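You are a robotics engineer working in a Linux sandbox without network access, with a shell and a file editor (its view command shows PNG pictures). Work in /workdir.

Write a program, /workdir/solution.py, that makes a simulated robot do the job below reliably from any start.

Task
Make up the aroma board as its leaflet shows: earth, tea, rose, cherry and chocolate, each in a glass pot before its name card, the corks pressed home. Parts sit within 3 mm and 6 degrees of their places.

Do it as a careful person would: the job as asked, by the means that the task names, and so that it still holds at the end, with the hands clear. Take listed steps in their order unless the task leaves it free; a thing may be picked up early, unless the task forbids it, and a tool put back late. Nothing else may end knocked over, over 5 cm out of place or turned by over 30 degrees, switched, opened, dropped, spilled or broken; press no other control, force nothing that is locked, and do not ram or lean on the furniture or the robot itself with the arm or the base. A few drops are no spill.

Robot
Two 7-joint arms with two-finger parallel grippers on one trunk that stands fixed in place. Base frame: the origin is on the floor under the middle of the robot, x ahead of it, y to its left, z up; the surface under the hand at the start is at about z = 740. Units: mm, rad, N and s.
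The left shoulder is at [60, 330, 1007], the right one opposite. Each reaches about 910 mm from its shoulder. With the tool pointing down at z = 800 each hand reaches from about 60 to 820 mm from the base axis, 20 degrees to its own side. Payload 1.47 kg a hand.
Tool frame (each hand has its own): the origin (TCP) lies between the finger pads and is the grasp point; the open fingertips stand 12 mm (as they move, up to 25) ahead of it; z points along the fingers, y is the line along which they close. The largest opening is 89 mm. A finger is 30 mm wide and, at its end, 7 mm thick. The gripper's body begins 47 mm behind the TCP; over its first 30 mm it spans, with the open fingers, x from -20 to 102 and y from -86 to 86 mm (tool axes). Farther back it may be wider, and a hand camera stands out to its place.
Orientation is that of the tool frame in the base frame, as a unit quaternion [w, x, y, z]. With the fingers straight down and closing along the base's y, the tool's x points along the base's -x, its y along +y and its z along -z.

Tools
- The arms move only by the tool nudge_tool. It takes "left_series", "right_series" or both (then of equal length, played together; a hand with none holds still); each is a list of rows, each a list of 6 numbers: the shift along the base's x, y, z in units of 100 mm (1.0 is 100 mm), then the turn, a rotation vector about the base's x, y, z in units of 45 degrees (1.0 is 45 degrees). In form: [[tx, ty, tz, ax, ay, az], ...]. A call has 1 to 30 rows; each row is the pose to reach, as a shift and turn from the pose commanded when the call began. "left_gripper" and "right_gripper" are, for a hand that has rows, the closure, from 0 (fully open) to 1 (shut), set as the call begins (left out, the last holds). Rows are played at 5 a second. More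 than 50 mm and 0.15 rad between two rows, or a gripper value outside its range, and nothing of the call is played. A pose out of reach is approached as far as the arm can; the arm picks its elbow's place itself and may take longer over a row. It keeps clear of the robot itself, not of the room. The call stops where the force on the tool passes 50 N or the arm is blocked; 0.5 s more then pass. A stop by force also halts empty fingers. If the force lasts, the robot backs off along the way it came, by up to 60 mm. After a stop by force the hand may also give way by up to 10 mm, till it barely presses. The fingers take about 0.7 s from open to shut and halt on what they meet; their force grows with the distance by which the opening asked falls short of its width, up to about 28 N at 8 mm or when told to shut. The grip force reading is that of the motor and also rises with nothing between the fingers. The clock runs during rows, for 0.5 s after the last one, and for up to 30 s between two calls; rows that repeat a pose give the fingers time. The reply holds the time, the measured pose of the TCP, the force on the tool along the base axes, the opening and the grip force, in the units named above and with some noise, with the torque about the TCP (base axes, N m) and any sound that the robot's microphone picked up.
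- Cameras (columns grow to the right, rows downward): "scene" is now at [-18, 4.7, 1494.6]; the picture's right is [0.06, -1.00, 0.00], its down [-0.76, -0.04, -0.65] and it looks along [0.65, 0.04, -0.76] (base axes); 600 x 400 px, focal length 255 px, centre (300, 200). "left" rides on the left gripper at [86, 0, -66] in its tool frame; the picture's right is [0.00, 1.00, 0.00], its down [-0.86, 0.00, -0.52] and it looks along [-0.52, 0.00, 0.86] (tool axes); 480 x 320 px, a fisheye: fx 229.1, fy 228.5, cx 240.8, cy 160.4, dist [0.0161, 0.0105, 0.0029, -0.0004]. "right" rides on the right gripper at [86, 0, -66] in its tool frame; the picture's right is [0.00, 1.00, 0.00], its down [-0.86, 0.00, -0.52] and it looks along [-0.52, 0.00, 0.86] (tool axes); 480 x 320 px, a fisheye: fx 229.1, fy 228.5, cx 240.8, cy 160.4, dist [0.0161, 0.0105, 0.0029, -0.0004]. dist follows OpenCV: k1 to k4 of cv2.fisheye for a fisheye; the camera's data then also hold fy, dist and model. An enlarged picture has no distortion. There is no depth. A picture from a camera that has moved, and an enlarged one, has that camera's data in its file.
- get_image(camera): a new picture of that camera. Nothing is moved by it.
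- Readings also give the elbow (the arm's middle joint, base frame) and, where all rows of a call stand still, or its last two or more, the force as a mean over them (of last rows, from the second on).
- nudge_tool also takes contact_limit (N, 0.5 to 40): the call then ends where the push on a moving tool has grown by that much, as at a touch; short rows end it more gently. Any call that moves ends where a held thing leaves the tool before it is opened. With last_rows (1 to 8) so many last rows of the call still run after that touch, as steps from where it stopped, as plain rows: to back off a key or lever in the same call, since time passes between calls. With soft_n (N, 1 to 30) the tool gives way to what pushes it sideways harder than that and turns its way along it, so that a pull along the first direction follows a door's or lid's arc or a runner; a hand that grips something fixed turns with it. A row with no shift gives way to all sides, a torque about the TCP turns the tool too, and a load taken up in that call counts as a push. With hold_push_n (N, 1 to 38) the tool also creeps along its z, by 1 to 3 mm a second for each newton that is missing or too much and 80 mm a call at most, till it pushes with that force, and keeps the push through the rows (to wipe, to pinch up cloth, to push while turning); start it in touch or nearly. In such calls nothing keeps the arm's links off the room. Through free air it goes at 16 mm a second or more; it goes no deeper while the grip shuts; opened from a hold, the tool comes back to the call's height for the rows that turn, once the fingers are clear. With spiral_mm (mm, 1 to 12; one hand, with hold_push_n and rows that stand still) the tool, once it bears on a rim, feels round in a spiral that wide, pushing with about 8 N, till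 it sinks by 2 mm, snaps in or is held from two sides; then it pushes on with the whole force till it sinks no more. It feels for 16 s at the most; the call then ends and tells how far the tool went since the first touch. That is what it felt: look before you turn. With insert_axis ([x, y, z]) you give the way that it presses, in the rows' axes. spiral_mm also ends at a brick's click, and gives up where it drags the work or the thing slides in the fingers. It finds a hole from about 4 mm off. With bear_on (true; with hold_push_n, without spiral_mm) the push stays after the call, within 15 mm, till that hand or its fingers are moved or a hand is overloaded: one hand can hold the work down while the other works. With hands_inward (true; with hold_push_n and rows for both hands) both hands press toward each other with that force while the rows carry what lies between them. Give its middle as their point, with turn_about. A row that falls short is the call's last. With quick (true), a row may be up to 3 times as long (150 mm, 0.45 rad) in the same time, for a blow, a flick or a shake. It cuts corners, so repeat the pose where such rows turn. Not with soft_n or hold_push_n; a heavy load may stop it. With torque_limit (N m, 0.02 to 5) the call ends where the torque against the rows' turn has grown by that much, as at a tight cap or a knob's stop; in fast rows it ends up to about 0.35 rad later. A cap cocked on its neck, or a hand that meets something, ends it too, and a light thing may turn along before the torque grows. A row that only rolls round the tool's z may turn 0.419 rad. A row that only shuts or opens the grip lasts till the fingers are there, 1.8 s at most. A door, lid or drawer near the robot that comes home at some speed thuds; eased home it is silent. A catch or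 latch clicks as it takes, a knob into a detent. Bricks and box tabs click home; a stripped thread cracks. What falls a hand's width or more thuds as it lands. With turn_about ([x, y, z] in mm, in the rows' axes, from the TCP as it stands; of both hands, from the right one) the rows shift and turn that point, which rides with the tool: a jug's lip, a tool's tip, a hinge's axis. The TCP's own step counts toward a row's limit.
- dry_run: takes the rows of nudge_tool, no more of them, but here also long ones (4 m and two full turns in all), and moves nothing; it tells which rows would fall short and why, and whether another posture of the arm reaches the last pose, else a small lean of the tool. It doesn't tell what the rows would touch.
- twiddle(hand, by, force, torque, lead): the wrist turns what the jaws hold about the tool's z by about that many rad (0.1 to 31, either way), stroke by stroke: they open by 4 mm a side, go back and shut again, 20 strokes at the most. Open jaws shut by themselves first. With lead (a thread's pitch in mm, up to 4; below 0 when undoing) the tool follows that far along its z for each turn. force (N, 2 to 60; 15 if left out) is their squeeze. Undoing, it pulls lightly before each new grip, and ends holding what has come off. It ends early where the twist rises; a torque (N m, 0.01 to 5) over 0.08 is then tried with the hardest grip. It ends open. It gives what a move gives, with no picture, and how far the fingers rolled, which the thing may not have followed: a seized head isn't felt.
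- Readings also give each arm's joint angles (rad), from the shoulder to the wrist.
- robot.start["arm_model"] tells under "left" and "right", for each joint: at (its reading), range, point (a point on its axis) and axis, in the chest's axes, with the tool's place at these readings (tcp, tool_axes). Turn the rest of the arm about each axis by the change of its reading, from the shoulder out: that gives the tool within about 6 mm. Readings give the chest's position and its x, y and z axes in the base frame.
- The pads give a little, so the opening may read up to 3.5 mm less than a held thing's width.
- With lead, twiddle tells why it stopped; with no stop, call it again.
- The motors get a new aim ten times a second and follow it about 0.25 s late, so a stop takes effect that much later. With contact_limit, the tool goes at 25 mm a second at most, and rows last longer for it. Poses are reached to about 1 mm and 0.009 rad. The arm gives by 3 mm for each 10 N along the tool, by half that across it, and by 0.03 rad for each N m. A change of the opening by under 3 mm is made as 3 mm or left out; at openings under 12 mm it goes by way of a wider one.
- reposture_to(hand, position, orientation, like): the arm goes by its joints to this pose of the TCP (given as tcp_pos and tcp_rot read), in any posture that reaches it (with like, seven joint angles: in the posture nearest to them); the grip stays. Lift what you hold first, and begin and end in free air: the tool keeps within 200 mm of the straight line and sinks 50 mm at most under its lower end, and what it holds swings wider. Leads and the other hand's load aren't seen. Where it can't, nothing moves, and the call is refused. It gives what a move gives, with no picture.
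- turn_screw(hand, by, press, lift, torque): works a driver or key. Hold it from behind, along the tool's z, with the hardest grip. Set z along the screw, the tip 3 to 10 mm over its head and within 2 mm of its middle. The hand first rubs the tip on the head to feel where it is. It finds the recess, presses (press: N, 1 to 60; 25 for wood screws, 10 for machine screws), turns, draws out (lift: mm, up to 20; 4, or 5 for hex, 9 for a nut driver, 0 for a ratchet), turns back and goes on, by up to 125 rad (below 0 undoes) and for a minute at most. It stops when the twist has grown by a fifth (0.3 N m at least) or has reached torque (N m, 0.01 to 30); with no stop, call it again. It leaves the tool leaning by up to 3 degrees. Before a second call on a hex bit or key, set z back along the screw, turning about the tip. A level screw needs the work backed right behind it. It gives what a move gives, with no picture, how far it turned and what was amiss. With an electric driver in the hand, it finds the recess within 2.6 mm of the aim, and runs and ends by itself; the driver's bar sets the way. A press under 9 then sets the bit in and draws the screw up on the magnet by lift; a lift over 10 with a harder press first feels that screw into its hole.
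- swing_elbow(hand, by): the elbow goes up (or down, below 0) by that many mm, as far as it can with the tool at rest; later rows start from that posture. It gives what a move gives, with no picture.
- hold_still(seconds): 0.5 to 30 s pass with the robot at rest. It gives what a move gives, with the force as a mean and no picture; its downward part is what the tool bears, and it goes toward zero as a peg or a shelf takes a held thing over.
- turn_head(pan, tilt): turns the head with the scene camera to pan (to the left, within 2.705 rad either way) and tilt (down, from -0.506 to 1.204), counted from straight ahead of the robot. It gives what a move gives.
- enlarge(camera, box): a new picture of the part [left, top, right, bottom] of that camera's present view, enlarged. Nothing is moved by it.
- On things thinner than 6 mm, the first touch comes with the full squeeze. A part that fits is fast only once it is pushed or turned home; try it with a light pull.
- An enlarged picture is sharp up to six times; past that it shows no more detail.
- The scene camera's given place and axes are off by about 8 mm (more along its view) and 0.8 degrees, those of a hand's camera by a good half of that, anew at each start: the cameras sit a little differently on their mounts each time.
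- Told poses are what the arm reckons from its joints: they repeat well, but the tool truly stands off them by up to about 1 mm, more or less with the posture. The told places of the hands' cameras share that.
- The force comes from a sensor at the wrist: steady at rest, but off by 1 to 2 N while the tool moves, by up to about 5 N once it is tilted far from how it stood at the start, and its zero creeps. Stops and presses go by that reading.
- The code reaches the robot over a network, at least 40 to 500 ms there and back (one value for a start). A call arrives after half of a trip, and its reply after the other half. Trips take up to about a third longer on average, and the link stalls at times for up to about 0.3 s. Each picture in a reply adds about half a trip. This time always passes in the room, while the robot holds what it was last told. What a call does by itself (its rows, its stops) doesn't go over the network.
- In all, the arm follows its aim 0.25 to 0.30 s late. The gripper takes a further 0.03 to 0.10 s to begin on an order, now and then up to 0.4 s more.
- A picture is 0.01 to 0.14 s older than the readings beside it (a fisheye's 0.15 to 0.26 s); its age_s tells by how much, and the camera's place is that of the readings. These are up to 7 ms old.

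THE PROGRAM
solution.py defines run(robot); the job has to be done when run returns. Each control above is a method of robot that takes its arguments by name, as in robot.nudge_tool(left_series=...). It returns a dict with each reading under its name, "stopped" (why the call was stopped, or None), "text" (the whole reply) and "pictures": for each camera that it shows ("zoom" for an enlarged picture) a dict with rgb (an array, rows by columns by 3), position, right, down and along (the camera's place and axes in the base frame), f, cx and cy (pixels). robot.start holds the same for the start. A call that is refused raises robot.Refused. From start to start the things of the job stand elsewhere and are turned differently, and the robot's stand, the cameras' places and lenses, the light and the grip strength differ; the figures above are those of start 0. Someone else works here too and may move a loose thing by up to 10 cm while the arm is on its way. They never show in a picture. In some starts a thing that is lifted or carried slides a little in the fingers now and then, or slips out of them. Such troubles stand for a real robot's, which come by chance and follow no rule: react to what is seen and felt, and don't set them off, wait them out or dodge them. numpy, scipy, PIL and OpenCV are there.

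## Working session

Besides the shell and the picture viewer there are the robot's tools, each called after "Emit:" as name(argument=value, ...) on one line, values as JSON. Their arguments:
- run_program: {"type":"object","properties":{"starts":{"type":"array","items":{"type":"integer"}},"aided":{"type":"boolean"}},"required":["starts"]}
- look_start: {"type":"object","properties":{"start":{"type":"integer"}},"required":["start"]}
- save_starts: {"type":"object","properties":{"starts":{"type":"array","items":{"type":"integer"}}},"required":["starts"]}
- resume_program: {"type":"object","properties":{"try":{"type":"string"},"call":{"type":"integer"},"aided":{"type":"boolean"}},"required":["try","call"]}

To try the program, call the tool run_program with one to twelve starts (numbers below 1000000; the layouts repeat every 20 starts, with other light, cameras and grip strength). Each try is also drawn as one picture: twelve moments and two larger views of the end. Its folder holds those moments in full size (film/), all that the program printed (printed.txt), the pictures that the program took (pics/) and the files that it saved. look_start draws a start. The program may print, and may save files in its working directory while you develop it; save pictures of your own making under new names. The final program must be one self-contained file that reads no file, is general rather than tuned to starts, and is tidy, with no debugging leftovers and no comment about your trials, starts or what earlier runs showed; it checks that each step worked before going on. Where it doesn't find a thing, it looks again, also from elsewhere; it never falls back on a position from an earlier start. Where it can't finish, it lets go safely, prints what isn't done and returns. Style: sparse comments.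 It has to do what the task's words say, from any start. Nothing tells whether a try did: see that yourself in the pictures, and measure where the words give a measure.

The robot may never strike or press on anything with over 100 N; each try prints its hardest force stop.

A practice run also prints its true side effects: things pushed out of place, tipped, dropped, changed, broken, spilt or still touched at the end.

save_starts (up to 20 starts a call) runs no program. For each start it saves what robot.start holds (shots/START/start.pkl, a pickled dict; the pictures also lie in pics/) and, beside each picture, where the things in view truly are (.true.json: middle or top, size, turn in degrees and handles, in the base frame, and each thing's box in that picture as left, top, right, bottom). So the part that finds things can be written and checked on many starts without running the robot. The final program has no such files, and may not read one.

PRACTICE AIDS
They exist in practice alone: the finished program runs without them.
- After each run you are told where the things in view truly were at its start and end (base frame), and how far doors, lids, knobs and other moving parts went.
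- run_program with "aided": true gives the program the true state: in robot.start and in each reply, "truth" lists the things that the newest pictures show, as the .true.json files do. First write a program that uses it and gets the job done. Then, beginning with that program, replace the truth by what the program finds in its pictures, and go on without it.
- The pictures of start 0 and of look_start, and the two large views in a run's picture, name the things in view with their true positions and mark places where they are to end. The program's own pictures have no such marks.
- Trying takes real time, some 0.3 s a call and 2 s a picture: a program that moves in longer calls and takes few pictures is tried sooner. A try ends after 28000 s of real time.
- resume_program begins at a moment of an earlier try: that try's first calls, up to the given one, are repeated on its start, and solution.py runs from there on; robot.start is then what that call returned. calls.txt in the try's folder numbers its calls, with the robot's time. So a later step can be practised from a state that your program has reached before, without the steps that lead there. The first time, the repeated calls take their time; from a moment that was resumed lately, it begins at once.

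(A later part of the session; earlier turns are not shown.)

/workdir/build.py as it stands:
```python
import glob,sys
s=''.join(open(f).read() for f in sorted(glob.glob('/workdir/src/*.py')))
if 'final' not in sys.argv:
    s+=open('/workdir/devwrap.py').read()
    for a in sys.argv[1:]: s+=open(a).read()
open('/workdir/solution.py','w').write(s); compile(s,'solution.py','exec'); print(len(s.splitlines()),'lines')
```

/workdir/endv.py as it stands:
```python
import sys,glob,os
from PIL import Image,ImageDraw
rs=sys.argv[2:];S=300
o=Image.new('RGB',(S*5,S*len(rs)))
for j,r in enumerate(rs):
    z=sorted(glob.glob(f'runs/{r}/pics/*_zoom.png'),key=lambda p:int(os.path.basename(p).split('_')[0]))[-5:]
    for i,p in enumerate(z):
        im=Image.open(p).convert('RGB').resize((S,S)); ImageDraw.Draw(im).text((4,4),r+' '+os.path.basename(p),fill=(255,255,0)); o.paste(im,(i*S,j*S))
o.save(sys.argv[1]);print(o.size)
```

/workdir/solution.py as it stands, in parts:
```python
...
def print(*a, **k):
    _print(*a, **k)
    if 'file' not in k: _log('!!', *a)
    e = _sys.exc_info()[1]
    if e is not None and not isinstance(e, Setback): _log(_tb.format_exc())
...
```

```bash
cd /workdir && cut -c1-200 runs/023_start25/log.txt | grep -v "dry\|head_view" | head -75; python endv.py end023.png 023_start25
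```

```text
#1 pic {'camera': 'scene'} _prep<make_up<run<run<<module>
#3 t876.7 r nudge move<travel<look_at_seat<approach [666.4, -397.8, 831.5] e[0.6, 0.0, 0.3] F[-0.1, 0.1, -0.7] w48.5/18.2 q[-0.4, 0.6, 0.2, 1.7, 0.0, 0.8, -1.0]  
#4 t880.5 r nudge move<travel<look_at_seat<approach [542.5, -161.6, 868.4] e[-0.7, 0.3, 0.2] F[0.1, 0.1, -0.6] w48.5/18.6 q[0.1, 0.2, 0.2, 2.2, -0.1, 0.6, 0.1]  
#5 pic {'camera': 'right', 'box': [105, 8, 375, 278]} look<look_at_seat<approach<insert<put_in
  * check_load cork@[2.2, -1.7, 23.5] rot[-157.6, -10.1, 13.1] s0.77 q0.00 
  * find_seat [608.7, -143.7, 816.0] board@[608.5, 0.0, 778.0] rot[-0.0, -0.0, 0.2] s0.00 q0.00
#6 pic {'camera': 'right', 'box': [116, 80, 356, 320]} look<put_away<approach<insert<put_in
  * check_load cork@[2.3, -1.5, 23.5] rot[-157.6, -10.2, 13.1] s0.72 q0.00 
#8 t884.9 r nudge move<travel<put_away<approach [441.6, -72.6, 831.6] e[0.4, 0.2, 0.0] F[1.6, -0.2, -1.0] w48.5/18.6 q[0.4, 0.4, 0.3, 1.9, -0.3, 1.2, 0.8]  
#9 t887.3 r nudge move<travel<put_away<approach [441.4, -72.6, 792.6] e[0.2, 0.2, 0.1] F[1.7, -0.2, -1.0] w48.5/18.4 q[0.4, 0.5, 0.3, 1.9, -0.4, 1.2, 0.8]  
#10 t889.6 r nudge feel<put_away<approach<insert [441.6, -72.9, 775.5] e[0.3, -0.2, 14.9] F[1.8, 0.0, -0.3] w48.5/18.0 q[0.4, 0.5, 0.3, 1.9, -0.4, 1.1, 0.8] stopped in row 9 (right hand): the force on
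#11 t890.6 r nudge move<put_away<approach<insert [441.5, -72.9, 775.5] e[0.2, -0.2, -0.6] F[1.6, -0.1, -0.7] w48.5/18.5 q[0.4, 0.5, 0.3, 1.9, -0.4, 1.1, 0.8]  
#12 t892.0 r nudge set_opening<let_go<put_away<approach [441.4, -72.9, 776.3] e[0.0, -0.1, 0.4] F[1.6, -0.1, -0.7] w58.1/0.1 q[0.4, 0.5, 0.3, 1.9, -0.4, 1.1, 0.8]  
#13 t893.2 r nudge move<let_go<put_away<approach [438.0, -55.0, 822.8] e[-0.5, 0.3, 0.2] F[1.7, -0.1, -0.7] w58.1/0.0 q[0.5, 0.5, 0.3, 1.8, -0.3, 1.2, 0.8]  
!! inj: the cork has rolled in the fingers
#14 t894.4 r nudge rise<trying<__exit__<_prep [439.0, -55.4, 880.3] e[0.7, -0.2, 0.3] F[1.7, -0.2, -1.0] w58.1/0.1 q[0.5, 0.4, 0.3, 1.8, -0.3, 1.4, 0.7]  
#15 t895.8 r nudge rise<park<_prep<make_up [438.3, -55.5, 970.6] e[-0.3, -0.2, 0.6] F[1.7, 0.0, -1.1] w58.1/0.1 q[0.5, 0.3, 0.3, 1.6, -0.3, 1.6, 0.7]  
#16 t898.3 r repos reposture<park<_prep<make_up<run [519.8, -519.0, 1060.6] e[-0.2, 1.0, 0.6] F[0.4, 0.3, -0.6] w58.1/0.1 q[-0.2, -0.0, -0.2, 1.8, 0.0, 1.3, -0.0]  
  * survey 
      cork@[440.3, -80.1, 753.0] rot[0.0, 0.0, 0.0] s0.72 q0.00
  * survey 
      cork@[440.3, -80.1, 753.0] rot[0.0, 0.0, 0.0] s0.72 q0.00
  * survey 
      cork@[440.3, -80.1, 753.0] rot[0.0, 0.0, 0.0] s0.72 q0.00
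  * survey 
      cork@[440.3, -80.1, 753.0] rot[0.0, 0.0, 0.0] s0.72 q0.00
  * choose ==== cork 4 cork@[440.3, -80.1, 753.0] rot[0.0, 0.0, 0.0] s0.72 q0.00 right cost0.9 aside=False
#31 t934.5 r nudge move<travel<view_of<spot [385.8, -65.9, 881.8] e[0.2, -0.4, 0.1] F[-0.2, 0.8, -0.1] w88.8/0.0 q[-0.1, -0.2, 0.9, 2.6, -0.4, 0.6, 1.4]  
#32 pic {'camera': 'right', 'box': [109, 0, 369, 260]} look<view_of<spot<fetch
  * spot cork@[438.4, -80.6, 751.1] rot[0.0, 0.0, 0.0] s1.00 q1.03 
#34 t938.1 r nudge move<travel<fetch [434.7, -82.2, 832.9] e[0.1, -0.5, -0.4] F[-0.1, 0.3, -0.3] w72.9/0.1 q[-0.1, 0.1, 0.7, 2.5, -0.2, 0.5, 0.5]  
#35 pic {'camera': 'right', 'box': [129, 57, 349, 277]} look<confirm<fetch
  * confirm cork@[438.7, -80.5, 752.4] rot[0.0, 0.0, 0.0] s1.00 q1.03 
#36 t940.6 r nudge move<fetch<place [435.0, -81.5, 814.3] e[0.2, 0.0, -0.3] F[0.1, 0.3, -0.4] w60.7/0.0 q[-0.1, 0.2, 0.7, 2.4, -0.3, 0.4, 0.6]  
#37 t943.2 r nudge feel<close_on<fetch [434.8, -81.2, 776.6] e[-0.0, 0.3, -0.0] F[0.0, 0.3, -0.4] w60.7/0.1 q[0.0, 0.3, 0.6, 2.4, -0.6, 0.4, 0.8]  
#38 t944.8 r nudge set_opening<grip<close_on<fetch [434.7, -81.3, 776.7] e[-0.1, 0.2, 0.1] F[0.2, 0.4, -0.1] w46.9/18.0 q[0.0, 0.3, 0.6, 2.4, -0.6, 0.4, 0.8]  
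#39 t946.4 r nudge move<fetch<place [435.2, -81.6, 797.0] e[0.4, -0.1, 0.4] F[0.0, 0.3, -0.5] w46.9/18.0 q[-0.0, 0.2, 0.6, 2.4, -0.4, 0.4, 0.7]  
  * fetch cost5.9 width47.0 head15 aside=False L10 load cork@[-0.2, 0.0, 24.6] rot[-179.3, -0.0, -15.7] s1.00 q1.03
#41 t947.8 r nudge move<travel<look_at_seat<approach [434.8, -81.5, 830.9] e[-0.2, 0.1, -0.4] F[0.0, 0.4, -0.5] w46.9/17.4 q[-0.1, 0.1, 0.7, 2.4, -0.3, 0.5, 0.5]  
#42 t950.3 r nudge move<travel<look_at_seat<approach [543.4, -162.0, 868.6] e[0.2, -0.1, 0.3] F[0.0, 0.3, -0.6] w46.9/17.9 q[-0.2, 0.2, 0.6, 2.2, -0.2, 0.6, 0.2]  
#43 pic {'camera': 'right', 'box': [104, 8, 374, 278]} look<look_at_seat<approach<insert<put_in
  * check_load cork@[1.0, 0.2, 24.5] rot[-178.8, -0.1, -14.7] s0.86 q1.03 
  * find_seat [608.4, -143.6, 816.0] board@[608.5, 0.0, 778.0] rot[-0.0, -0.0, 0.2] s0.00 q0.00
#45 t952.9 r nudge move<travel<insert<put_in [603.6, -144.6, 867.5] e[0.2, -0.1, 0.4] F[0.0, 0.4, -0.5] w46.9/18.1 q[-0.2, 0.4, 0.6, 1.9, -0.3, 0.7, 0.3]  
#46 t954.1 r nudge move<travel<insert<put_in [603.5, -144.8, 859.0] e[0.1, -0.3, -0.0] F[-0.1, 0.3, -0.4] w46.9/18.0 q[-0.2, 0.4, 0.5, 1.9, -0.4, 0.7, 0.3]  
#47 t955.1 r nudge move<settle<insert<put_in [603.4, -144.6, 859.1] e[0.0, -0.1, 0.1] F[-0.1, 0.2, -0.5] w46.9/17.8 q[-0.2, 0.4, 0.6, 1.9, -0.4, 0.7, 0.3]  
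#48 t957.5 r nudge feel<insert<put_in<place [603.5, -144.4, 842.3] e[0.1, 0.1, 7.2] F[0.5, 0.0, 0.0] w46.9/17.5 q[-0.2, 0.4, 0.5, 1.9, -0.4, 0.7, 0.3] stopped in row 9 (right hand): the force on the t
#49 t958.9 r nudge set_opening<let_go<put_in<place [602.7, -144.0, 842.3] e[-0.7, 0.5, 0.0] F[0.0, 0.2, -0.5] w54.8/0.0 q[-0.2, 0.4, 0.5, 1.9, -0.4, 0.7, 0.3]  
#50 t960.1 r nudge move<let_go<put_in<place [602.8, -144.0, 882.5] e[-0.5, 0.1, 0.2] F[0.0, 0.4, -0.5] w54.8/0.0 q[-0.2, 0.4, 0.6, 1.9, -0.3, 0.8, 0.3]  
#51 pic {'camera': 'right', 'box': [141, 72, 341, 272]} look<inspect<put_in<place<make_up
  * seen_seated cork@[608.3, -142.9, 818.1] rot[0.1, -0.3, 0.2] s0.93 q0.00 off[-0.8, 1.1, 2.1] 
#53 t961.5 r nudge move<travel<press [608.1, -142.5, 880.7] e[-0.2, 0.4, -0.3] F[0.4, 0.0, -0.6] w13.5/0.1 q[-0.1, 0.5, 0.6, 1.7, -0.3, 1.0, 0.3]  
#54 t962.5 r nudge move<settle<press [608.4, -142.7, 876.6] e[0.1, 0.2, -0.4] F[0.4, 0.1, -0.6] w13.5/0.0 q[-0.1, 0.5, 0.5, 1.7, -0.3, 1.0, 0.3]  
#55 t964.6 r nudge feel<press<put_in [609.0, -142.3, 854.5] e[0.7, 0.5, 9.7] F[0.6, 0.0, -0.4] w13.5/0.2 q[-0.1, 0.5, 0.5, 1.7, -0.3, 1.0, 0.3] stopped in row 8 (right hand): the force on the tool cha
#56 t965.9 r nudge press<put_in<place [608.8, -142.2, 854.4] e[0.3, 0.7, 2.8] F[0.3, -0.5, 3.7] w13.5/0.1 q[-0.1, 0.5, 0.5, 1.7, -0.3, 1.0, 0.3]  
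#57 t967.0 r nudge press<put_in<place [609.3, -142.3, 854.3] e[0.9, 0.9, 5.7] F[-0.9, -0.4, 8.1] w13.5/0.0 q[-0.1, 0.5, 0.5, 1.7, -0.3, 1.0, 0.3]  
#58 t968.2 r nudge press<put_in<place [609.4, -142.3, 854.2] e[1.8, 1.2, 8.6] F[-1.3, -0.9, 12.2] w13.5/0.1 q[-0.1, 0.5, 0.5, 1.7, -0.3, 1.0, 0.3]  
#59 t969.5 r nudge press<put_in<place [609.5, -142.6, 853.8] e[2.9, 1.5, 11.2] F[-1.5, -0.5, 16.0] w13.5/0.1 q[-0.1, 0.5, 0.5, 1.7, -0.3, 1.0, 0.3]  
#60 t970.6 r nudge press<put_in<place [608.8, -142.7, 853.1] e[3.3, 1.8, 13.5] F[-0.7, -0.7, 18.6] w13.5/0.1 q[-0.1, 0.5, 0.5, 1.7, -0.3, 1.0, 0.3]  snap
#61 t971.7 r nudge press<put_in<place [608.8, -143.2, 854.5] e[0.0, -0.5, -0.6] F[0.4, -0.1, -0.5] w13.5/0.1 q[-0.1, 0.5, 0.5, 1.7, -0.3, 1.0, 0.3]  
#62 t972.9 r nudge move<press<put_in [608.1, -143.0, 900.0] e[-0.2, -0.1, -0.0] F[0.5, 0.0, -0.8] w13.5/0.1 q[-0.1, 0.5, 0.5, 1.7, -0.3, 1.1, 0.2]  
  * press None
#63 t974.3 r nudge rise<park<travel<view_of [607.9, -143.2, 970.1] e[-0.3, -0.3, 0.1] F[0.4, 0.1, -0.7] w13.5/0.1 q[-0.1, 0.4, 0.6, 1.6, -0.2, 1.2, 0.2]  
#64 t975.7 r repos reposture<park<travel<view_of<review [519.2, -522.2, 1061.0] e[-0.8, -2.2, 1.0] F[0.2, 0.0, -0.4] w13.5/0.0 q[-0.4, -0.0, 0.0, 1.8, 0.0, 1.3, -0.1]  
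#66 t979.8 l nudge move<travel<view_of<review [556.9, 145.4, 918.7] e[-1.0, 1.4, 0.4] F[0.1, -0.5, -0.1] w88.8/0.1 q[-0.3, 0.0, 0.6, 2.4, -0.9, 0.3, 1.1]  
#67 pic {'camera': 'left', 'box': [141, 27, 341, 227]} look<view_of<review<make_up<run
  * seen_seated cork@[611.7, 144.0, 814.4] rot[-0.0, 2.6, 0.2] s1.00 q0.00 off[3.7, -0.1, -1.7] 
  * seen_seated card:earth@[666.8, 144.8, 798.4] rot[-0.0, 0.3, 0.5] s1.00 q0.00 off[3.8, 0.6, -3.6] 
#69 t981.5 l nudge move<travel<view_of<review [540.6, 72.2, 904.3] e[-1.0, 0.2, 0.6] F[0.1, -0.5, 0.0] w88.8/0.0 q[-0.1, 0.1, 0.7, 2.3, -1.5, 0.4, 1.9]  
#70 pic {'camera': 'left', 'box': [140, 27, 340, 227]} look<view_of<review<make_up<run
  * seen_seated cork@[611.8, 72.5, 816.4] rot[-0.1, 1.7, 0.2] s0.91 q0.00 off[3.6, 0.5, 0.4] 
  * seen_seated card:tea@[667.5, 71.6, 799.4] rot[0.0, 0.5, 0.1] s1.00 q0.00 off[4.2, -0.7, -2.7] 
#72 t983.2 l nudge move<travel<view_of<review [541.1, 0.5, 903.6] e[-0.8, 0.5, -0.1] F[0.3, -0.4, 0.0] w88.8/0.0 q[-0.0, 0.3, 0.8, 2.1, -1.5, 0.6, 1.9]  
#73 pic {'camera': 'left', 'box': [140, 27, 340, 227]} look<view_of<review<make_up<run
  * seen_seated cork@[612.1, 0.1, 816.4] rot[0.2, 1.9, 0.2] s0.93 q0.00 off[3.5, 0.1, 0.3] 
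(1500, 300)
```

View /workdir/end023.png

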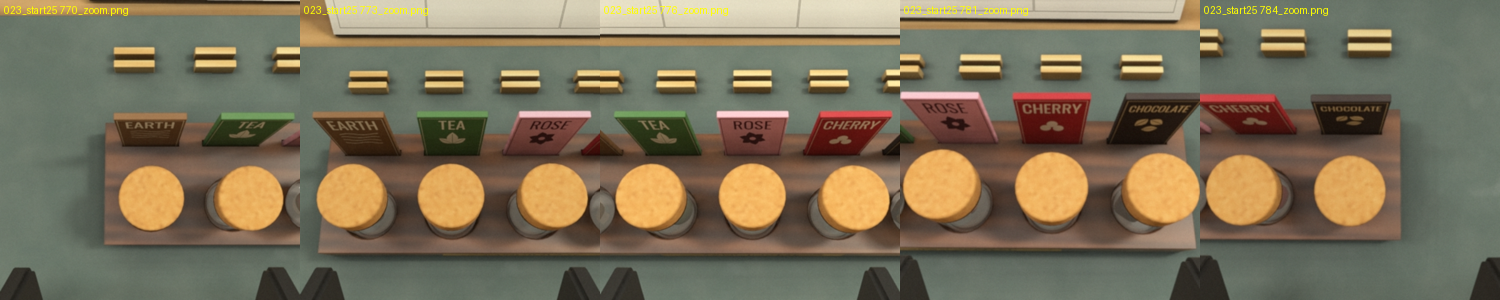

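```bash
cd /workdir && python build.py final && awk 'length>120{print FILENAME": "FNR": "length}' solution.py; python - <<'EOF'
import ast,re,collections
s=open('/workdir/solution.py').read(); t=ast.parse(s)
words=collections.Counter(re.findall(r'[A-Za-z_]\w*',s))
names=set()
for n in ast.walk(t):
    if isinstance(n,(ast.FunctionDef,ast.ClassDef)): names.add(n.name)
    if isinstance(n,ast.alias): names.add(n.asname or n.name)
for n in t.body:
    if isinstance(n,ast.Assign):
        for x in ast.walk(n.targets[0]):
            if isinstance(x,ast.Name): names.add(x.id)
print('once only:',[n for n in names if words[n]<2])
for f in ast.walk(t):
    if isinstance(f,ast.FunctionDef):
        st={n.id for n in ast.walk(f) if isinstance(n,ast.Name) and isinstance(n.ctx,ast.Store)}|{a.arg for a in f.args.args}
        ld={n.id for n in ast.walk(f) if isinstance(n,ast.Name) and isinstance(n.ctx,ast.Load)}
        u=st-ld-{'_','self'}
        if u: print(f.name,u)
print(re.findall(r'open\(|pickle|truth|json',s))
EOF
python -m pyflakes solution.py 2>&1 | head; cp -r src src_v9; cp solution.py solution_v9_final.py
```

```text
1904 lines
once only: ['__matmul__', 'run']
mat_lines {'eye'}
board_lines {'eye'}
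[]
python3.13: No module named pyflakes
```

Emit:
run_program(starts=[31,32,33,34,35,36,38,39,45,40,47,57])

```text
start 31: the program ran to its end; ended at 949 s after 681 calls; force stops 0; side effects: none; picture: runs/024_start31/film.png
truly, at the start (base frame, mm): small glass pot middle [454.0, 256.0, 770.0], turned -156.0 degrees; earth clod middle [538.0, -190.0, 761.0], turned 132.0 degrees; earth name card middle [756.0, 0.0, 790.0], turned -90.0 degrees; small glass pot middle [487.0, 357.0, 776.0], turned 66.0 degrees; pressed tea ball middle [574.0, 277.0, 760.0], turned -122.0 degrees; tea name card middle [756.0, -160.0, 790.0], turned -90.0 degrees; small glass pot middle [574.0, 356.0, 776.0], turned 96.0 degrees; dried rose bud middle [461.0, -230.0, 753.0], turned 94.0 degrees; rose name card middle [756.0, 160.0, 790.0], turned -90.0 degrees; small glass pot middle [661.0, 384.0, 776.0], turned 180.0 degrees; cherry middle [460.0, 52.0, 751.0], turned -18.0 degrees; cherry name card middle [756.0, -80.0, 790.0], turned -90.0 degrees; small glass pot middle [746.0, 298.0, 776.0], turned -154.0 degrees; chocolate praline middle [458.0, 155.0, 749.0], turned -37.0 degrees; chocolate name card middle [756.0, 80.0, 790.0], turned -90.0 degrees; wide cork stopper middle [485.0, -295.0, 762.0], turned 127.0 degrees
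truly, at the end (base frame, mm): small glass pot middle [611.0, -144.0, 788.0], turned 166.0 degrees; earth clod middle [613.0, 147.0, 778.0], turned 120.0 degrees; earth name card middle [664.0, 144.0, 802.0], turned -90.0 degrees; small glass pot middle [610.0, 1.0, 788.0], turned 51.0 degrees; pressed tea ball middle [608.0, 77.0, 777.0], turned -122.0 degrees; tea name card middle [666.0, 72.0, 802.0], turned -90.0 degrees; small glass pot middle [611.0, 72.0, 788.0], turned 81.0 degrees; dried rose bud middle [610.0, -1.0, 780.0], turned 81.0 degrees; rose name card middle [665.0, 0.0, 802.0], turned -90.0 degrees; small glass pot middle [611.0, 145.0, 788.0], turned 166.0 degrees; cherry middle [612.0, -71.0, 778.0], turned -3.0 degrees; cherry name card middle [665.0, -72.0, 802.0], turned -90.0 degrees; small glass pot middle [611.0, -71.0, 788.0], turned -169.0 degrees; chocolate praline middle [606.0, -149.0, 776.0], turned -88.0 degrees; chocolate name card middle [665.0, -144.0, 802.0], turned -90.0 degrees; wide cork stopper middle [611.0, -71.0, 816.0], turned 141.0 degrees
The aroma board is made up.

start 32: the program ran to its end; ended at 940 s after 653 calls; force stops 0; side effects: none; picture: runs/024_start32/film.png
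truly, at the start (base frame, mm): small glass pot middle [480.0, 265.0, 776.0], turned -10.0 degrees; earth clod middle [433.0, 109.0, 751.0], turned -123.0 degrees; earth name card middle [756.0, 0.0, 790.0], turned -90.0 degrees; small glass pot middle [624.0, 247.0, 776.0], turned 105.0 degrees; pressed tea ball middle [532.0, 186.0, 760.0], turned 149.0 degrees; tea name card middle [756.0, -160.0, 790.0], turned -90.0 degrees; small glass pot middle [785.0, 333.0, 776.0], turned 143.0 degrees; dried rose bud middle [507.0, 57.0, 763.0], turned -11.0 degrees; rose name card middle [756.0, 160.0, 790.0], turned -90.0 degrees; small glass pot middle [550.0, 402.0, 772.0], turned 146.0 degrees; cherry middle [438.0, 39.0, 751.0], turned -125.0 degrees; cherry name card middle [756.0, -80.0, 790.0], turned -90.0 degrees; small glass pot middle [762.0, 249.0, 776.0], turned 59.0 degrees; chocolate praline middle [452.0, -113.0, 749.0], turned 43.0 degrees; chocolate name card middle [756.0, 80.0, 790.0], turned -90.0 degrees; wide cork stopper middle [505.0, -242.0, 762.0], turned 92.0 degrees
truly, at the end (base frame, mm): small glass pot middle [611.0, -73.0, 788.0], turned -41.0 degrees; earth clod middle [611.0, 143.0, 778.0], turned -111.0 degrees; earth name card middle [665.0, 144.0, 802.0], turned -90.0 degrees; small glass pot middle [611.0, 143.0, 788.0], turned 90.0 degrees; pressed tea ball middle [608.0, 74.0, 777.0], turned 150.0 degrees; tea name card middle [666.0, 72.0, 802.0], turned -90.0 degrees; small glass pot middle [611.0, 1.0, 788.0], turned 130.0 degrees; dried rose bud middle [612.0, 1.0, 780.0], turned -25.0 degrees; rose name card middle [665.0, 0.0, 802.0], turned -90.0 degrees; small glass pot middle [611.0, -143.0, 788.0], turned 71.0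 degrees; cherry middle [612.0, -79.0, 778.0], turned -138.0 degrees; cherry name card middle [666.0, -72.0, 802.0], turned -90.0 degrees; small glass pot middle [610.0, 73.0, 788.0], turned 43.0 degrees; chocolate praline middle [613.0, -140.0, 779.0], turned -2.0 degrees; chocolate name card middle [665.0, -144.0, 802.0], turned -90.0 degrees; wide cork stopper middle [611.0, 143.0, 816.0], turned 122.0 degrees
The aroma board is made up.

start 33: the program ran to its end; ended at 1009 s after 688 calls; force stops 0; side effects: none; picture: runs/024_start33/film.png
truly, at the start (base frame, mm): small glass pot middle [487.0, -100.0, 776.0], turned -20.0 degrees; earth clod middle [463.0, 24.0, 751.0], turned 131.0 degrees; earth name card middle [756.0, -100.0, 790.0], turned -90.0 degrees; small glass pot middle [511.0, 222.0, 776.0], turned 15.0 degrees; pressed tea ball middle [449.0, -33.0, 750.0], turned -128.0 degrees; tea name card middle [756.0, -260.0, 790.0], turned -90.0 degrees; small glass pot middle [682.0, 135.0, 776.0], turned 143.0 degrees; dried rose bud middle [434.0, -224.0, 753.0], turned -93.0 degrees; rose name card middle [756.0, 60.0, 790.0], turned -90.0 degrees; small glass pot middle [553.0, 302.0, 772.0], turned -178.0 degrees; cherry middle [544.0, -57.0, 761.0], turned 68.0 degrees; cherry name card middle [756.0, -180.0, 790.0], turned -90.0 degrees; small glass pot middle [725.0, 220.0, 776.0], turned -94.0 degrees; chocolate praline middle [462.0, -349.0, 749.0], turned 108.0 degrees; chocolate name card middle [756.0, -20.0, 790.0], turned -90.0 degrees; wide cork stopper middle [522.0, -324.0, 762.0], turned -90.0 degrees
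truly, at the end (base frame, mm): small glass pot middle [611.0, -99.0, 788.0], turned -2.0 degrees; earth clod middle [607.0, 47.0, 780.0], turned 118.0 degrees; earth name card middle [666.0, 44.0, 802.0], turned -91.0 degrees; small glass pot middle [612.0, -243.0, 788.0], turned -30.0 degrees; pressed tea ball middle [610.0, -29.0, 777.0], turned -132.0 degrees; tea name card middle [666.0, -27.0, 802.0], turned -90.0 degrees; small glass pot middle [611.0, 45.0, 788.0], turned 158.0 degrees; dried rose bud middle [612.0, -97.0, 780.0], turned -90.0 degrees; rose name card middle [666.0, -100.0, 802.0], turned -90.0 degrees; small glass pot middle [611.0, -171.0, 788.0], turned -161.0 degrees; cherry middle [610.0, -170.0, 778.0], turned -80.0 degrees; cherry name card middle [666.0, -171.0, 802.0], turned -90.0 degrees; small glass pot middle [611.0, -27.0, 788.0], turned -114.0 degrees; chocolate praline middle [611.0, -244.0, 776.0], turned 110.0 degrees; chocolate name card middle [666.0, -243.0, 802.0], turned -90.0 degrees; wide cork stopper middle [611.0, -99.0, 816.0], turned -76.0 degrees
rose pot: the pot has moved
The aroma board is made up.

start 34: the program ran to its end; ended at 979 s after 667 calls; force stops 0; side effects: none; picture: runs/024_start34/film.png
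truly, at the start (base frame, mm): small glass pot middle [496.0, 274.0, 776.0], turned 27.0 degrees; earth clod middle [446.0, 79.0, 752.0], turned -57.0 degrees; earth name card middle [756.0, 0.0, 790.0], turned -90.0 degrees; small glass pot middle [693.0, 334.0, 776.0], turned -89.0 degrees; pressed tea ball middle [463.0, 145.0, 750.0], turned -171.0 degrees; tea name card middle [756.0, -160.0, 790.0], turned -90.0 degrees; small glass pot middle [629.0, 255.0, 776.0], turned -90.0 degrees; dried rose bud middle [508.0, -103.0, 763.0], turned -51.0 degrees; rose name card middle [756.0, 160.0, 790.0], turned -90.0 degrees; small glass pot middle [759.0, 348.0, 776.0], turned 93.0 degrees; cherry middle [485.0, -40.0, 761.0], turned -3.0 degrees; cherry name card middle [756.0, -80.0, 790.0], turned -90.0 degrees; small glass pot middle [608.0, 399.0, 772.0], turned 126.0 degrees; chocolate praline middle [450.0, -109.0, 749.0], turned -171.0 degrees; chocolate name card middle [756.0, 80.0, 790.0], turned -90.0 degrees; wide cork stopper middle [468.0, -256.0, 758.0], turned 10.0 degrees
truly, at the end (base frame, mm): small glass pot middle [611.0, -71.0, 788.0], turned -17.0 degrees; earth clod middle [612.0, 143.0, 779.0], turned -41.0 degrees; earth name card middle [665.0, 144.0, 802.0], turned -90.0 degrees; small glass pot middle [611.0, 144.0, 788.0], turned -104.0 degrees; pressed tea ball middle [611.0, 78.0, 777.0], turned -161.0 degrees; tea name card middle [665.0, 73.0, 802.0], turned -90.0 degrees; small glass pot middle [611.0, 73.0, 788.0], turned -105.0 degrees; dried rose bud middle [612.0, 2.0, 780.0], turned -67.0 degrees; rose name card middle [666.0, 0.0, 802.0], turned -90.0 degrees; small glass pot middle [611.0, 1.0, 788.0], turned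 82.0 degrees; cherry middle [612.0, -70.0, 778.0], turned -4.0 degrees; cherry name card middle [666.0, -72.0, 802.0], turned -90.0 degrees; small glass pot middle [610.0, -144.0, 788.0], turned 34.0 degrees; chocolate praline middle [608.0, -137.0, 776.0], turned -155.0 degrees; chocolate name card middle [665.0, -144.0, 802.0], turned -90.0 degrees; wide cork stopper middle [611.0, 144.0, 816.0], turned 8.0 degrees
The aroma board is made up.

start 35: the program ran to its end; ended at 1343 s after 698 calls; force stops 0; side effects: none; picture: runs/024_start35/film.png
truly, at the start (base frame, mm): small glass pot middle [488.0, 272.0, 776.0], turned -69.0 degrees; earth clod middle [494.0, -86.0, 761.0], turned -144.0 degrees; earth name card middle [756.0, 100.0, 790.0], turned -90.0 degrees; small glass pot middle [569.0, 425.0, 776.0], turned 81.0 degrees; pressed tea ball middle [462.0, 149.0, 750.0], turned 135.0 degrees; tea name card middle [756.0, -60.0, 790.0], turned -90.0 degrees; small glass pot middle [736.0, 438.0, 776.0], turned -99.0 degrees; dried rose bud middle [482.0, 12.0, 763.0], turned 94.0 degrees; rose name card middle [756.0, 260.0, 790.0], turned -90.0 degrees; small glass pot middle [606.0, 344.0, 776.0], turned 62.0 degrees; cherry middle [461.0, 369.0, 751.0], turned -132.0 degrees; cherry name card middle [756.0, 20.0, 790.0], turned -90.0 degrees; small glass pot middle [782.0, 367.0, 776.0], turned -178.0 degrees; chocolate praline middle [485.0, -142.0, 759.0], turned 58.0 degrees; chocolate name card middle [756.0, 180.0, 790.0], turned -90.0 degrees; wide cork stopper middle [493.0, -244.0, 762.0], turned -99.0 degrees
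truly, at the end (base frame, mm): small glass pot middle [611.0, -43.0, 788.0], turned -103.0 degrees; earth clod middle [615.0, 249.0, 780.0], turned -99.0 degrees; earth name card middle [666.0, 244.0, 802.0], turned -90.0 degrees; small glass pot middle [611.0, 172.0, 788.0], turned 79.0 degrees; pressed tea ball middle [610.0, 170.0, 777.0], turned 144.0 degrees; tea name card middle [666.0, 172.0, 802.0], turned -90.0 degrees; small glass pot middle [611.0, 101.0, 788.0], turned -114.0 degrees; dried rose bud middle [612.0, 99.0, 780.0], turned 107.0 degrees; rose name card middle [666.0, 100.0, 802.0], turned -90.0 degrees; small glass pot middle [611.0, 244.0, 788.0], turned 61.0 degrees; cherry middle [612.0, 27.0, 778.0], turned -154.0 degrees; cherry name card middle [666.0, 28.0, 802.0], turned -90.0 degrees; small glass pot middle [611.0, 28.0, 788.0], turned -178.0 degrees; chocolate praline middle [609.0, -37.0, 776.0], turned -58.0 degrees; chocolate name card middle [666.0, -44.0, 802.0], turned -90.0 degrees; wide cork stopper middle [611.0, 244.0, 816.0], turned -55.0 degrees
cherry aroma: the aroma has moved
chocolate aroma: the aroma has slipped out
The aroma board is made up.

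start 36: the program ran to its end; ended at 1085 s after 651 calls; force stops 0; side effects: none; picture: runs/024_start36/film.png
truly, at the start (base frame, mm): small glass pot middle [455.0, -1.0, 766.0], turned 139.0 degrees; earth clod middle [524.0, 2.0, 761.0], turned -89.0 degrees; earth name card middle [756.0, -100.0, 790.0], turned -90.0 degrees; small glass pot middle [604.0, 247.0, 776.0], turned 59.0 degrees; pressed tea ball middle [427.0, 132.0, 752.0], turned -146.0 degrees; tea name card middle [756.0, -260.0, 790.0], turned -90.0 degrees; small glass pot middle [629.0, 155.0, 776.0], turned -90.0 degrees; dried rose bud middle [484.0, -377.0, 763.0], turned -48.0 degrees; rose name card middle [756.0, 60.0, 790.0], turned -90.0 degrees; small glass pot middle [706.0, 247.0, 776.0], turned 152.0 degrees; cherry middle [491.0, -83.0, 761.0], turned 131.0 degrees; cherry name card middle [756.0, -180.0, 790.0], turned -90.0 degrees; small glass pot middle [741.0, 146.0, 776.0], turned -30.0 degrees; chocolate praline middle [464.0, 80.0, 749.0], turned -70.0 degrees; chocolate name card middle [756.0, -20.0, 790.0], turned -90.0 degrees; wide cork stopper middle [552.0, -514.0, 752.0], turned -49.0 degrees
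truly, at the end (base frame, mm): small glass pot middle [611.0, -171.0, 788.0], turned 109.0 degrees; earth clod middle [611.0, 44.0, 778.0], turned -80.0 degrees; earth name card middle [665.0, 45.0, 802.0], turned -90.0 degrees; small glass pot middle [611.0, 45.0, 788.0], turned 45.0 degrees; pressed tea ball middle [612.0, -27.0, 780.0], turned -169.0 degrees; tea name card middle [666.0, -27.0, 802.0], turned -90.0 degrees; small glass pot middle [610.0, -243.0, 788.0], turned -122.0 degrees; dried rose bud middle [615.0, -101.0, 780.0], turned -24.0 degrees; rose name card middle [664.0, -100.0, 802.0], turned -90.0 degrees; small glass pot middle [610.0, -28.0, 788.0], turned 132.0 degrees; cherry middle [611.0, -172.0, 778.0], turned 142.0 degrees; cherry name card middle [666.0, -172.0, 802.0], turned -89.0 degrees; small glass pot middle [611.0, -99.0, 788.0], turned -30.0 degrees; chocolate praline middle [613.0, -242.0, 776.0], turned -10.0 degrees; chocolate name card middle [666.0, -243.0, 802.0], turned -90.0 degrees; wide cork stopper middle [610.0, -243.0, 816.0], turned 41.0 degrees
The aroma board is made up.

start 38: the program ran to its end; ended at 1051 s after 685 calls; force stops 0; side effects: none; picture: runs/024_start38/film.png
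truly, at the start (base frame, mm): small glass pot middle [427.0, 123.0, 766.0], turned -152.0 degrees; earth clod middle [450.0, -5.0, 752.0], turned 59.0 degrees; earth name card middle [756.0, 0.0, 790.0], turned -90.0 degrees; small glass pot middle [542.0, 378.0, 776.0], turned -53.0 degrees; pressed tea ball middle [429.0, -124.0, 750.0], turned 40.0 degrees; tea name card middle [756.0, -160.0, 790.0], turned -90.0 degrees; small glass pot middle [699.0, 374.0, 776.0], turned -107.0 degrees; dried rose bud middle [425.0, 2.0, 753.0], turned 1.0 degrees; rose name card middle [756.0, 160.0, 790.0], turned -90.0 degrees; small glass pot middle [779.0, 327.0, 776.0], turned 39.0 degrees; cherry middle [491.0, -238.0, 761.0], turned -17.0 degrees; cherry name card middle [756.0, -80.0, 790.0], turned -90.0 degrees; small glass pot middle [595.0, 277.0, 776.0], turned 147.0 degrees; chocolate praline middle [489.0, 217.0, 759.0], turned 102.0 degrees; chocolate name card middle [756.0, 80.0, 790.0], turned -90.0 degrees; wide cork stopper middle [544.0, -255.0, 762.0], turned -90.0 degrees
truly, at the end (base frame, mm): small glass pot middle [610.0, -144.0, 788.0], turned 164.0 degrees; earth clod middle [604.0, 143.0, 780.0], turned 76.0 degrees; earth name card middle [665.0, 145.0, 802.0], turned -89.0 degrees; small glass pot middle [611.0, 1.0, 788.0], turned -67.0 degrees; pressed tea ball middle [611.0, 73.0, 777.0], turned 66.0 degrees; tea name card middle [666.0, 73.0, 802.0], turned -90.0 degrees; small glass pot middle [611.0, 145.0, 788.0], turned -122.0 degrees; dried rose bud middle [613.0, 2.0, 780.0], turned 35.0 degrees; rose name card middle [666.0, 0.0, 802.0], turned -90.0 degrees; small glass pot middle [611.0, -71.0, 788.0], turned 25.0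 degrees; cherry middle [612.0, -72.0, 778.0], turned -29.0 degrees; cherry name card middle [666.0, -71.0, 802.0], turned -90.0 degrees; small glass pot middle [611.0, 72.0, 788.0], turned 132.0 degrees; chocolate praline middle [603.0, -143.0, 778.0], turned 79.0 degrees; chocolate name card middle [666.0, -144.0, 802.0], turned -90.0 degrees; wide cork stopper middle [611.0, -71.0, 816.0], turned -76.0 degrees
rose aroma: the aroma is not between the fingers
The aroma board is made up.

start 39: the program ran to its end; ended at 1220 s after 785 calls; force stops 0; side effects: none; picture: runs/024_start39/film.png
truly, at the start (base frame, mm): small glass pot middle [464.0, 180.0, 772.0], turned 103.0 degrees; earth clod middle [427.0, -50.0, 751.0], turned -39.0 degrees; earth name card middle [756.0, 0.0, 790.0], turned -90.0 degrees; small glass pot middle [614.0, 318.0, 776.0], turned 102.0 degrees; pressed tea ball middle [465.0, 114.0, 750.0], turned -79.0 degrees; tea name card middle [756.0, -160.0, 790.0], turned -90.0 degrees; small glass pot middle [495.0, 332.0, 776.0], turned 65.0 degrees; dried rose bud middle [464.0, -122.0, 753.0], turned -46.0 degrees; rose name card middle [756.0, 160.0, 790.0], turned -90.0 degrees; small glass pot middle [715.0, 360.0, 776.0], turned -153.0 degrees; cherry middle [560.0, 235.0, 761.0], turned 130.0 degrees; cherry name card middle [756.0, -80.0, 790.0], turned -90.0 degrees; small glass pot middle [616.0, 248.0, 776.0], turned -179.0 degrees; chocolate praline middle [523.0, -170.0, 759.0], turned -164.0 degrees; chocolate name card middle [756.0, 80.0, 790.0], turned -90.0 degrees; wide cork stopper middle [504.0, -267.0, 762.0], turned 175.0 degrees
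truly, at the end (base frame, mm): small glass pot middle [611.0, -144.0, 788.0], turned 117.0 degrees; earth clod middle [611.0, 144.0, 778.0], turned -45.0 degrees; earth name card middle [666.0, 144.0, 802.0], turned -90.0 degrees; small glass pot middle [611.0, 1.0, 788.0], turned 87.0 degrees; pressed tea ball middle [604.0, 73.0, 777.0], turned -59.0 degrees; tea name card middle [665.0, 72.0, 802.0], turned -90.0 degrees; small glass pot middle [611.0, -71.0, 788.0], turned 47.0 degrees; dried rose bud middle [613.0, 5.0, 780.0], turned -44.0 degrees; rose name card middle [666.0, 0.0, 802.0], turned -90.0 degrees; small glass pot middle [611.0, 144.0, 788.0], turned -168.0 degrees; cherry middle [607.0, -73.0, 778.0], turned 29.0 degrees; cherry name card middle [666.0, -71.0, 802.0], turned -90.0 degrees; small glass pot middle [611.0, 73.0, 788.0], turned -149.0 degrees; chocolate praline middle [606.0, -141.0, 778.0], turned -122.0 degrees; chocolate name card middle [666.0, -144.0, 802.0], turned -90.0 degrees; wide cork stopper middle [611.0, 144.0, 816.0], turned -155.0 degrees
tea pot: the pot is not between the fingers
The aroma board is made up.

start 45: the program ran to its end; ended at 1074 s after 768 calls; force stops 0; side effects: none; picture: runs/024_start45/film.png
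truly, at the start (base frame, mm): small glass pot middle [450.0, 262.0, 766.0], turned -13.0 degrees; earth clod middle [501.0, -94.0, 761.0], turned 136.0 degrees; earth name card middle [756.0, 0.0, 790.0], turned -90.0 degrees; small glass pot middle [490.0, 367.0, 776.0], turned 92.0 degrees; pressed tea ball middle [444.0, -110.0, 750.0], turned 7.0 degrees; tea name card middle [756.0, -160.0, 790.0], turned -90.0 degrees; small glass pot middle [613.0, 270.0, 776.0], turned 100.0 degrees; dried rose bud middle [483.0, 135.0, 763.0], turned 156.0 degrees; rose name card middle [756.0, 160.0, 790.0], turned -90.0 degrees; small glass pot middle [671.0, 384.0, 776.0], turned 157.0 degrees; cherry middle [515.0, 192.0, 761.0], turned -30.0 degrees; cherry name card middle [756.0, -80.0, 790.0], turned -90.0 degrees; small glass pot middle [764.0, 288.0, 776.0], turned 20.0 degrees; chocolate praline middle [455.0, -38.0, 749.0], turned -154.0 degrees; chocolate name card middle [756.0, 80.0, 790.0], turned -90.0 degrees; wide cork stopper middle [470.0, -232.0, 759.0], turned 83.0 degrees
truly, at the end (base frame, mm): small glass pot middle [611.0, -143.0, 788.0], turned -58.0 degrees; earth clod middle [611.0, 147.0, 778.0], turned 136.0 degrees; earth name card middle [664.0, 144.0, 802.0], turned -90.0 degrees; small glass pot middle [610.0, 1.0, 788.0], turned 93.0 degrees; pressed tea ball middle [609.0, 72.0, 777.0], turned 17.0 degrees; tea name card middle [666.0, 73.0, 802.0], turned -90.0 degrees; small glass pot middle [610.0, 73.0, 788.0], turned 86.0 degrees; dried rose bud middle [612.0, -1.0, 780.0], turned 139.0 degrees; rose name card middle [664.0, 0.0, 802.0], turned -90.0 degrees; small glass pot middle [611.0, 144.0, 788.0], turned 142.0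 degrees; cherry middle [618.0, -72.0, 778.0], turned -142.0 degrees; cherry name card middle [666.0, -72.0, 802.0], turned -90.0 degrees; small glass pot middle [611.0, -71.0, 788.0], turned 5.0 degrees; chocolate praline middle [612.0, -142.0, 776.0], turned -132.0 degrees; chocolate name card middle [666.0, -144.0, 802.0], turned -90.0 degrees; wide cork stopper middle [611.0, 144.0, 816.0], turned 81.0 degrees
earth aroma: the aroma has moved
The aroma board is made up.

start 40: the program ran to its end; ended at 958 s after 640 calls; force stops 0; side effects: none; picture: runs/024_start40/film.png
truly, at the start (base frame, mm): small glass pot middle [493.0, 110.0, 776.0], turned -105.0 degrees; earth clod middle [510.0, 14.0, 761.0], turned -58.0 degrees; earth name card middle [756.0, 50.0, 790.0], turned -90.0 degrees; small glass pot middle [596.0, 336.0, 776.0], turned 119.0 degrees; pressed tea ball middle [494.0, 326.0, 760.0], turned 100.0 degrees; tea name card middle [756.0, -110.0, 790.0], turned -90.0 degrees; small glass pot middle [679.0, 406.0, 776.0], turned -26.0 degrees; dried rose bud middle [517.0, -129.0, 763.0], turned 127.0 degrees; rose name card middle [756.0, 210.0, 790.0], turned -90.0 degrees; small glass pot middle [796.0, 312.0, 776.0], turned 30.0 degrees; cherry middle [417.0, 235.0, 751.0], turned -69.0 degrees; cherry name card middle [756.0, -30.0, 790.0], turned -90.0 degrees; small glass pot middle [509.0, 407.0, 776.0], turned -73.0 degrees; chocolate praline middle [464.0, -32.0, 749.0], turned -158.0 degrees; chocolate name card middle [756.0, 130.0, 790.0], turned -90.0 degrees; wide cork stopper middle [542.0, -364.0, 752.0], turned 158.0 degrees
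truly, at the end (base frame, mm): small glass pot middle [610.0, -93.0, 788.0], turned -132.0 degrees; earth clod middle [612.0, 194.0, 778.0], turned -29.0 degrees; earth name card middle [664.0, 195.0, 802.0], turned -90.0 degrees; small glass pot middle [611.0, 122.0, 788.0], turned 105.0 degrees; pressed tea ball middle [611.0, 124.0, 777.0], turned 85.0 degrees; tea name card middle [666.0, 123.0, 802.0], turned -90.0 degrees; small glass pot middle [611.0, 195.0, 788.0], turned -26.0 degrees; dried rose bud middle [612.0, 50.0, 780.0], turned 139.0 degrees; rose name card middle [665.0, 50.0, 802.0], turned -90.0 degrees; small glass pot middle [610.0, 51.0, 788.0], turned 15.0 degrees; cherry middle [609.0, -15.0, 778.0], turned 6.0 degrees; cherry name card middle [666.0, -22.0, 802.0], turned -90.0 degrees; small glass pot middle [611.0, -21.0, 788.0], turned -88.0 degrees; chocolate praline middle [609.0, -88.0, 776.0], turned -173.0 degrees; chocolate name card middle [667.0, -94.0, 802.0], turned -90.0 degrees; wide cork stopper middle [611.0, -21.0, 816.0], turned 114.0 degrees
The aroma board is made up.

start 47: the program ran to its end; ended at 1140 s after 675 calls; force stops 0; side effects: none; picture: runs/024_start47/film.png
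truly, at the start (base frame, mm): small glass pot middle [486.0, 365.0, 776.0], turned 11.0 degrees; earth clod middle [435.0, -78.0, 751.0], turned 21.0 degrees; earth name card middle [756.0, 100.0, 790.0], turned -90.0 degrees; small glass pot middle [779.0, 354.0, 776.0], turned 164.0 degrees; pressed tea ball middle [494.0, 281.0, 760.0], turned 113.0 degrees; tea name card middle [756.0, -60.0, 790.0], turned -90.0 degrees; small glass pot middle [678.0, 414.0, 776.0], turned 83.0 degrees; dried rose bud middle [486.0, 217.0, 763.0], turned 147.0 degrees; rose name card middle [756.0, 260.0, 790.0], turned -90.0 degrees; small glass pot middle [654.0, 504.0, 771.0], turned -10.0 degrees; cherry middle [544.0, 13.0, 761.0], turned -161.0 degrees; cherry name card middle [756.0, 20.0, 790.0], turned -90.0 degrees; small glass pot middle [754.0, 429.0, 776.0], turned -42.0 degrees; chocolate praline middle [430.0, 242.0, 749.0], turned -85.0 degrees; chocolate name card middle [756.0, 180.0, 790.0], turned -90.0 degrees; wide cork stopper middle [440.0, -14.0, 752.0], turned 16.0 degrees
truly, at the end (base frame, mm): small glass pot middle [611.0, 28.0, 788.0], turned -4.0 degrees; earth clod middle [612.0, 244.0, 778.0], turned 35.0 degrees; earth name card middle [665.0, 245.0, 802.0], turned -91.0 degrees; small glass pot middle [611.0, 101.0, 788.0], turned 149.0 degrees; pressed tea ball middle [609.0, 170.0, 777.0], turned 106.0 degrees; tea name card middle [666.0, 171.0, 802.0], turned -90.0 degrees; small glass pot middle [611.0, 244.0, 788.0], turned 82.0 degrees; dried rose bud middle [613.0, 100.0, 780.0], turned 146.0 degrees; rose name card middle [666.0, 100.0, 802.0], turned -90.0 degrees; small glass pot middle [610.0, -45.0, 788.0], turned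 -53.0 degrees; cherry middle [616.0, 29.0, 778.0], turned -144.0 degrees; cherry name card middle [665.0, 28.0, 802.0], turned -90.0 degrees; small glass pot middle [611.0, 171.0, 788.0], turned -43.0 degrees; chocolate praline middle [616.0, -42.0, 776.0], turned -101.0 degrees; chocolate name card middle [666.0, -44.0, 802.0], turned -90.0 degrees; wide cork stopper middle [611.0, 244.0, 816.0], turned 46.0 degrees
earth aroma: the aroma is not between the fingers
The aroma board is made up.

start 57: the program ran to its end; ended at 1111 s after 641 calls; force stops 0; side effects: none; picture: runs/024_start57/film.png
truly, at the start (base frame, mm): small glass pot middle [435.0, 55.0, 763.0], turned -91.0 degrees; earth clod middle [446.0, 154.0, 752.0], turned -149.0 degrees; earth name card middle [756.0, 0.0, 790.0], turned -90.0 degrees; small glass pot middle [727.0, 244.0, 776.0], turned -4.0 degrees; pressed tea ball middle [459.0, -8.0, 750.0], turned -33.0 degrees; tea name card middle [756.0, -160.0, 790.0], turned -90.0 degrees; small glass pot middle [592.0, 266.0, 776.0], turned -36.0 degrees; dried rose bud middle [439.0, -210.0, 753.0], turned 93.0 degrees; rose name card middle [756.0, 160.0, 790.0], turned -90.0 degrees; small glass pot middle [510.0, 349.0, 776.0], turned -89.0 degrees; cherry middle [481.0, -186.0, 761.0], turned -86.0 degrees; cherry name card middle [756.0, -80.0, 790.0], turned -90.0 degrees; small glass pot middle [752.0, 342.0, 776.0], turned 145.0 degrees; chocolate praline middle [541.0, -39.0, 759.0], turned 18.0 degrees; chocolate name card middle [756.0, 80.0, 790.0], turned -90.0 degrees; wide cork stopper middle [455.0, -67.0, 752.0], turned -103.0 degrees
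truly, at the end (base frame, mm): small glass pot middle [610.0, -143.0, 788.0], turned 92.0 degrees; earth clod middle [608.0, 139.0, 779.0], turned -141.0 degrees; earth name card middle [665.0, 145.0, 802.0], turned -90.0 degrees; small glass pot middle [611.0, 72.0, 788.0], turned -23.0 degrees; pressed tea ball middle [605.0, 74.0, 777.0], turned -53.0 degrees; tea name card middle [665.0, 73.0, 802.0], turned -90.0 degrees; small glass pot middle [611.0, 144.0, 788.0], turned -51.0 degrees; dried rose bud middle [613.0, 2.0, 780.0], turned 112.0 degrees; rose name card middle [665.0, 0.0, 802.0], turned -90.0 degrees; small glass pot middle [611.0, -72.0, 788.0], turned -104.0 degrees; cherry middle [612.0, -70.0, 778.0], turned -98.0 degrees; cherry name card middle [666.0, -71.0, 802.0], turned -90.0 degrees; small glass pot middle [611.0, 0.0, 788.0], turned 130.0 degrees; chocolate praline middle [607.0, -144.0, 776.0], turned 19.0 degrees; chocolate name card middle [666.0, -144.0, 802.0], turned -90.0 degrees; wide cork stopper middle [611.0, 144.0, 816.0], turned -104.0 degrees
The aroma board is made up.
```

```bash
cd /workdir && cmp solution.py solution_v9_final.py && cmp solution.py runs/024_start31/solution.py && echo same && python endv.py end024a.png 024_start31 024_start32 024_start33 024_start34 024_start35 024_start36 && python endv.py end024b.png 024_start38 024_start39 024_start45 024_start40 024_start47 024_start57 && for r in runs/024_*; do echo "== $r: $(tr '\n' '|' < $r/printed.txt | cut -c1-300)"; done; head -5 runs/024_start31/calls.txt; grep -c . runs/024_start31/calls.txt
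```

```text
same
(1500, 1800)
(1500, 1800)
== runs/024_start31: The aroma board is made up.|
== runs/024_start32: The aroma board is made up.|
== runs/024_start33: rose pot: the pot has moved|The aroma board is made up.|
== runs/024_start34: The aroma board is made up.|
== runs/024_start35: cherry aroma: the aroma has moved|chocolate aroma: the aroma has slipped out|The aroma board is made up.|
== runs/024_start36: The aroma board is made up.|
== runs/024_start38: rose aroma: the aroma is not between the fingers|The aroma board is made up.|
== runs/024_start39: tea pot: the pot is not between the fingers|The aroma board is made up.|
== runs/024_start40: The aroma board is made up.|
== runs/024_start45: earth aroma: the aroma has moved|The aroma board is made up.|
== runs/024_start47: earth aroma: the aroma is not between the fingers|The aroma board is made up.|
== runs/024_start57: The aroma board is made up.|
1 3.6 s reposture_to
2 7.0 s reposture_to
3 7.1 s get_image
4 7.3 s enlarge
5 16.2 s dry_run
681
```

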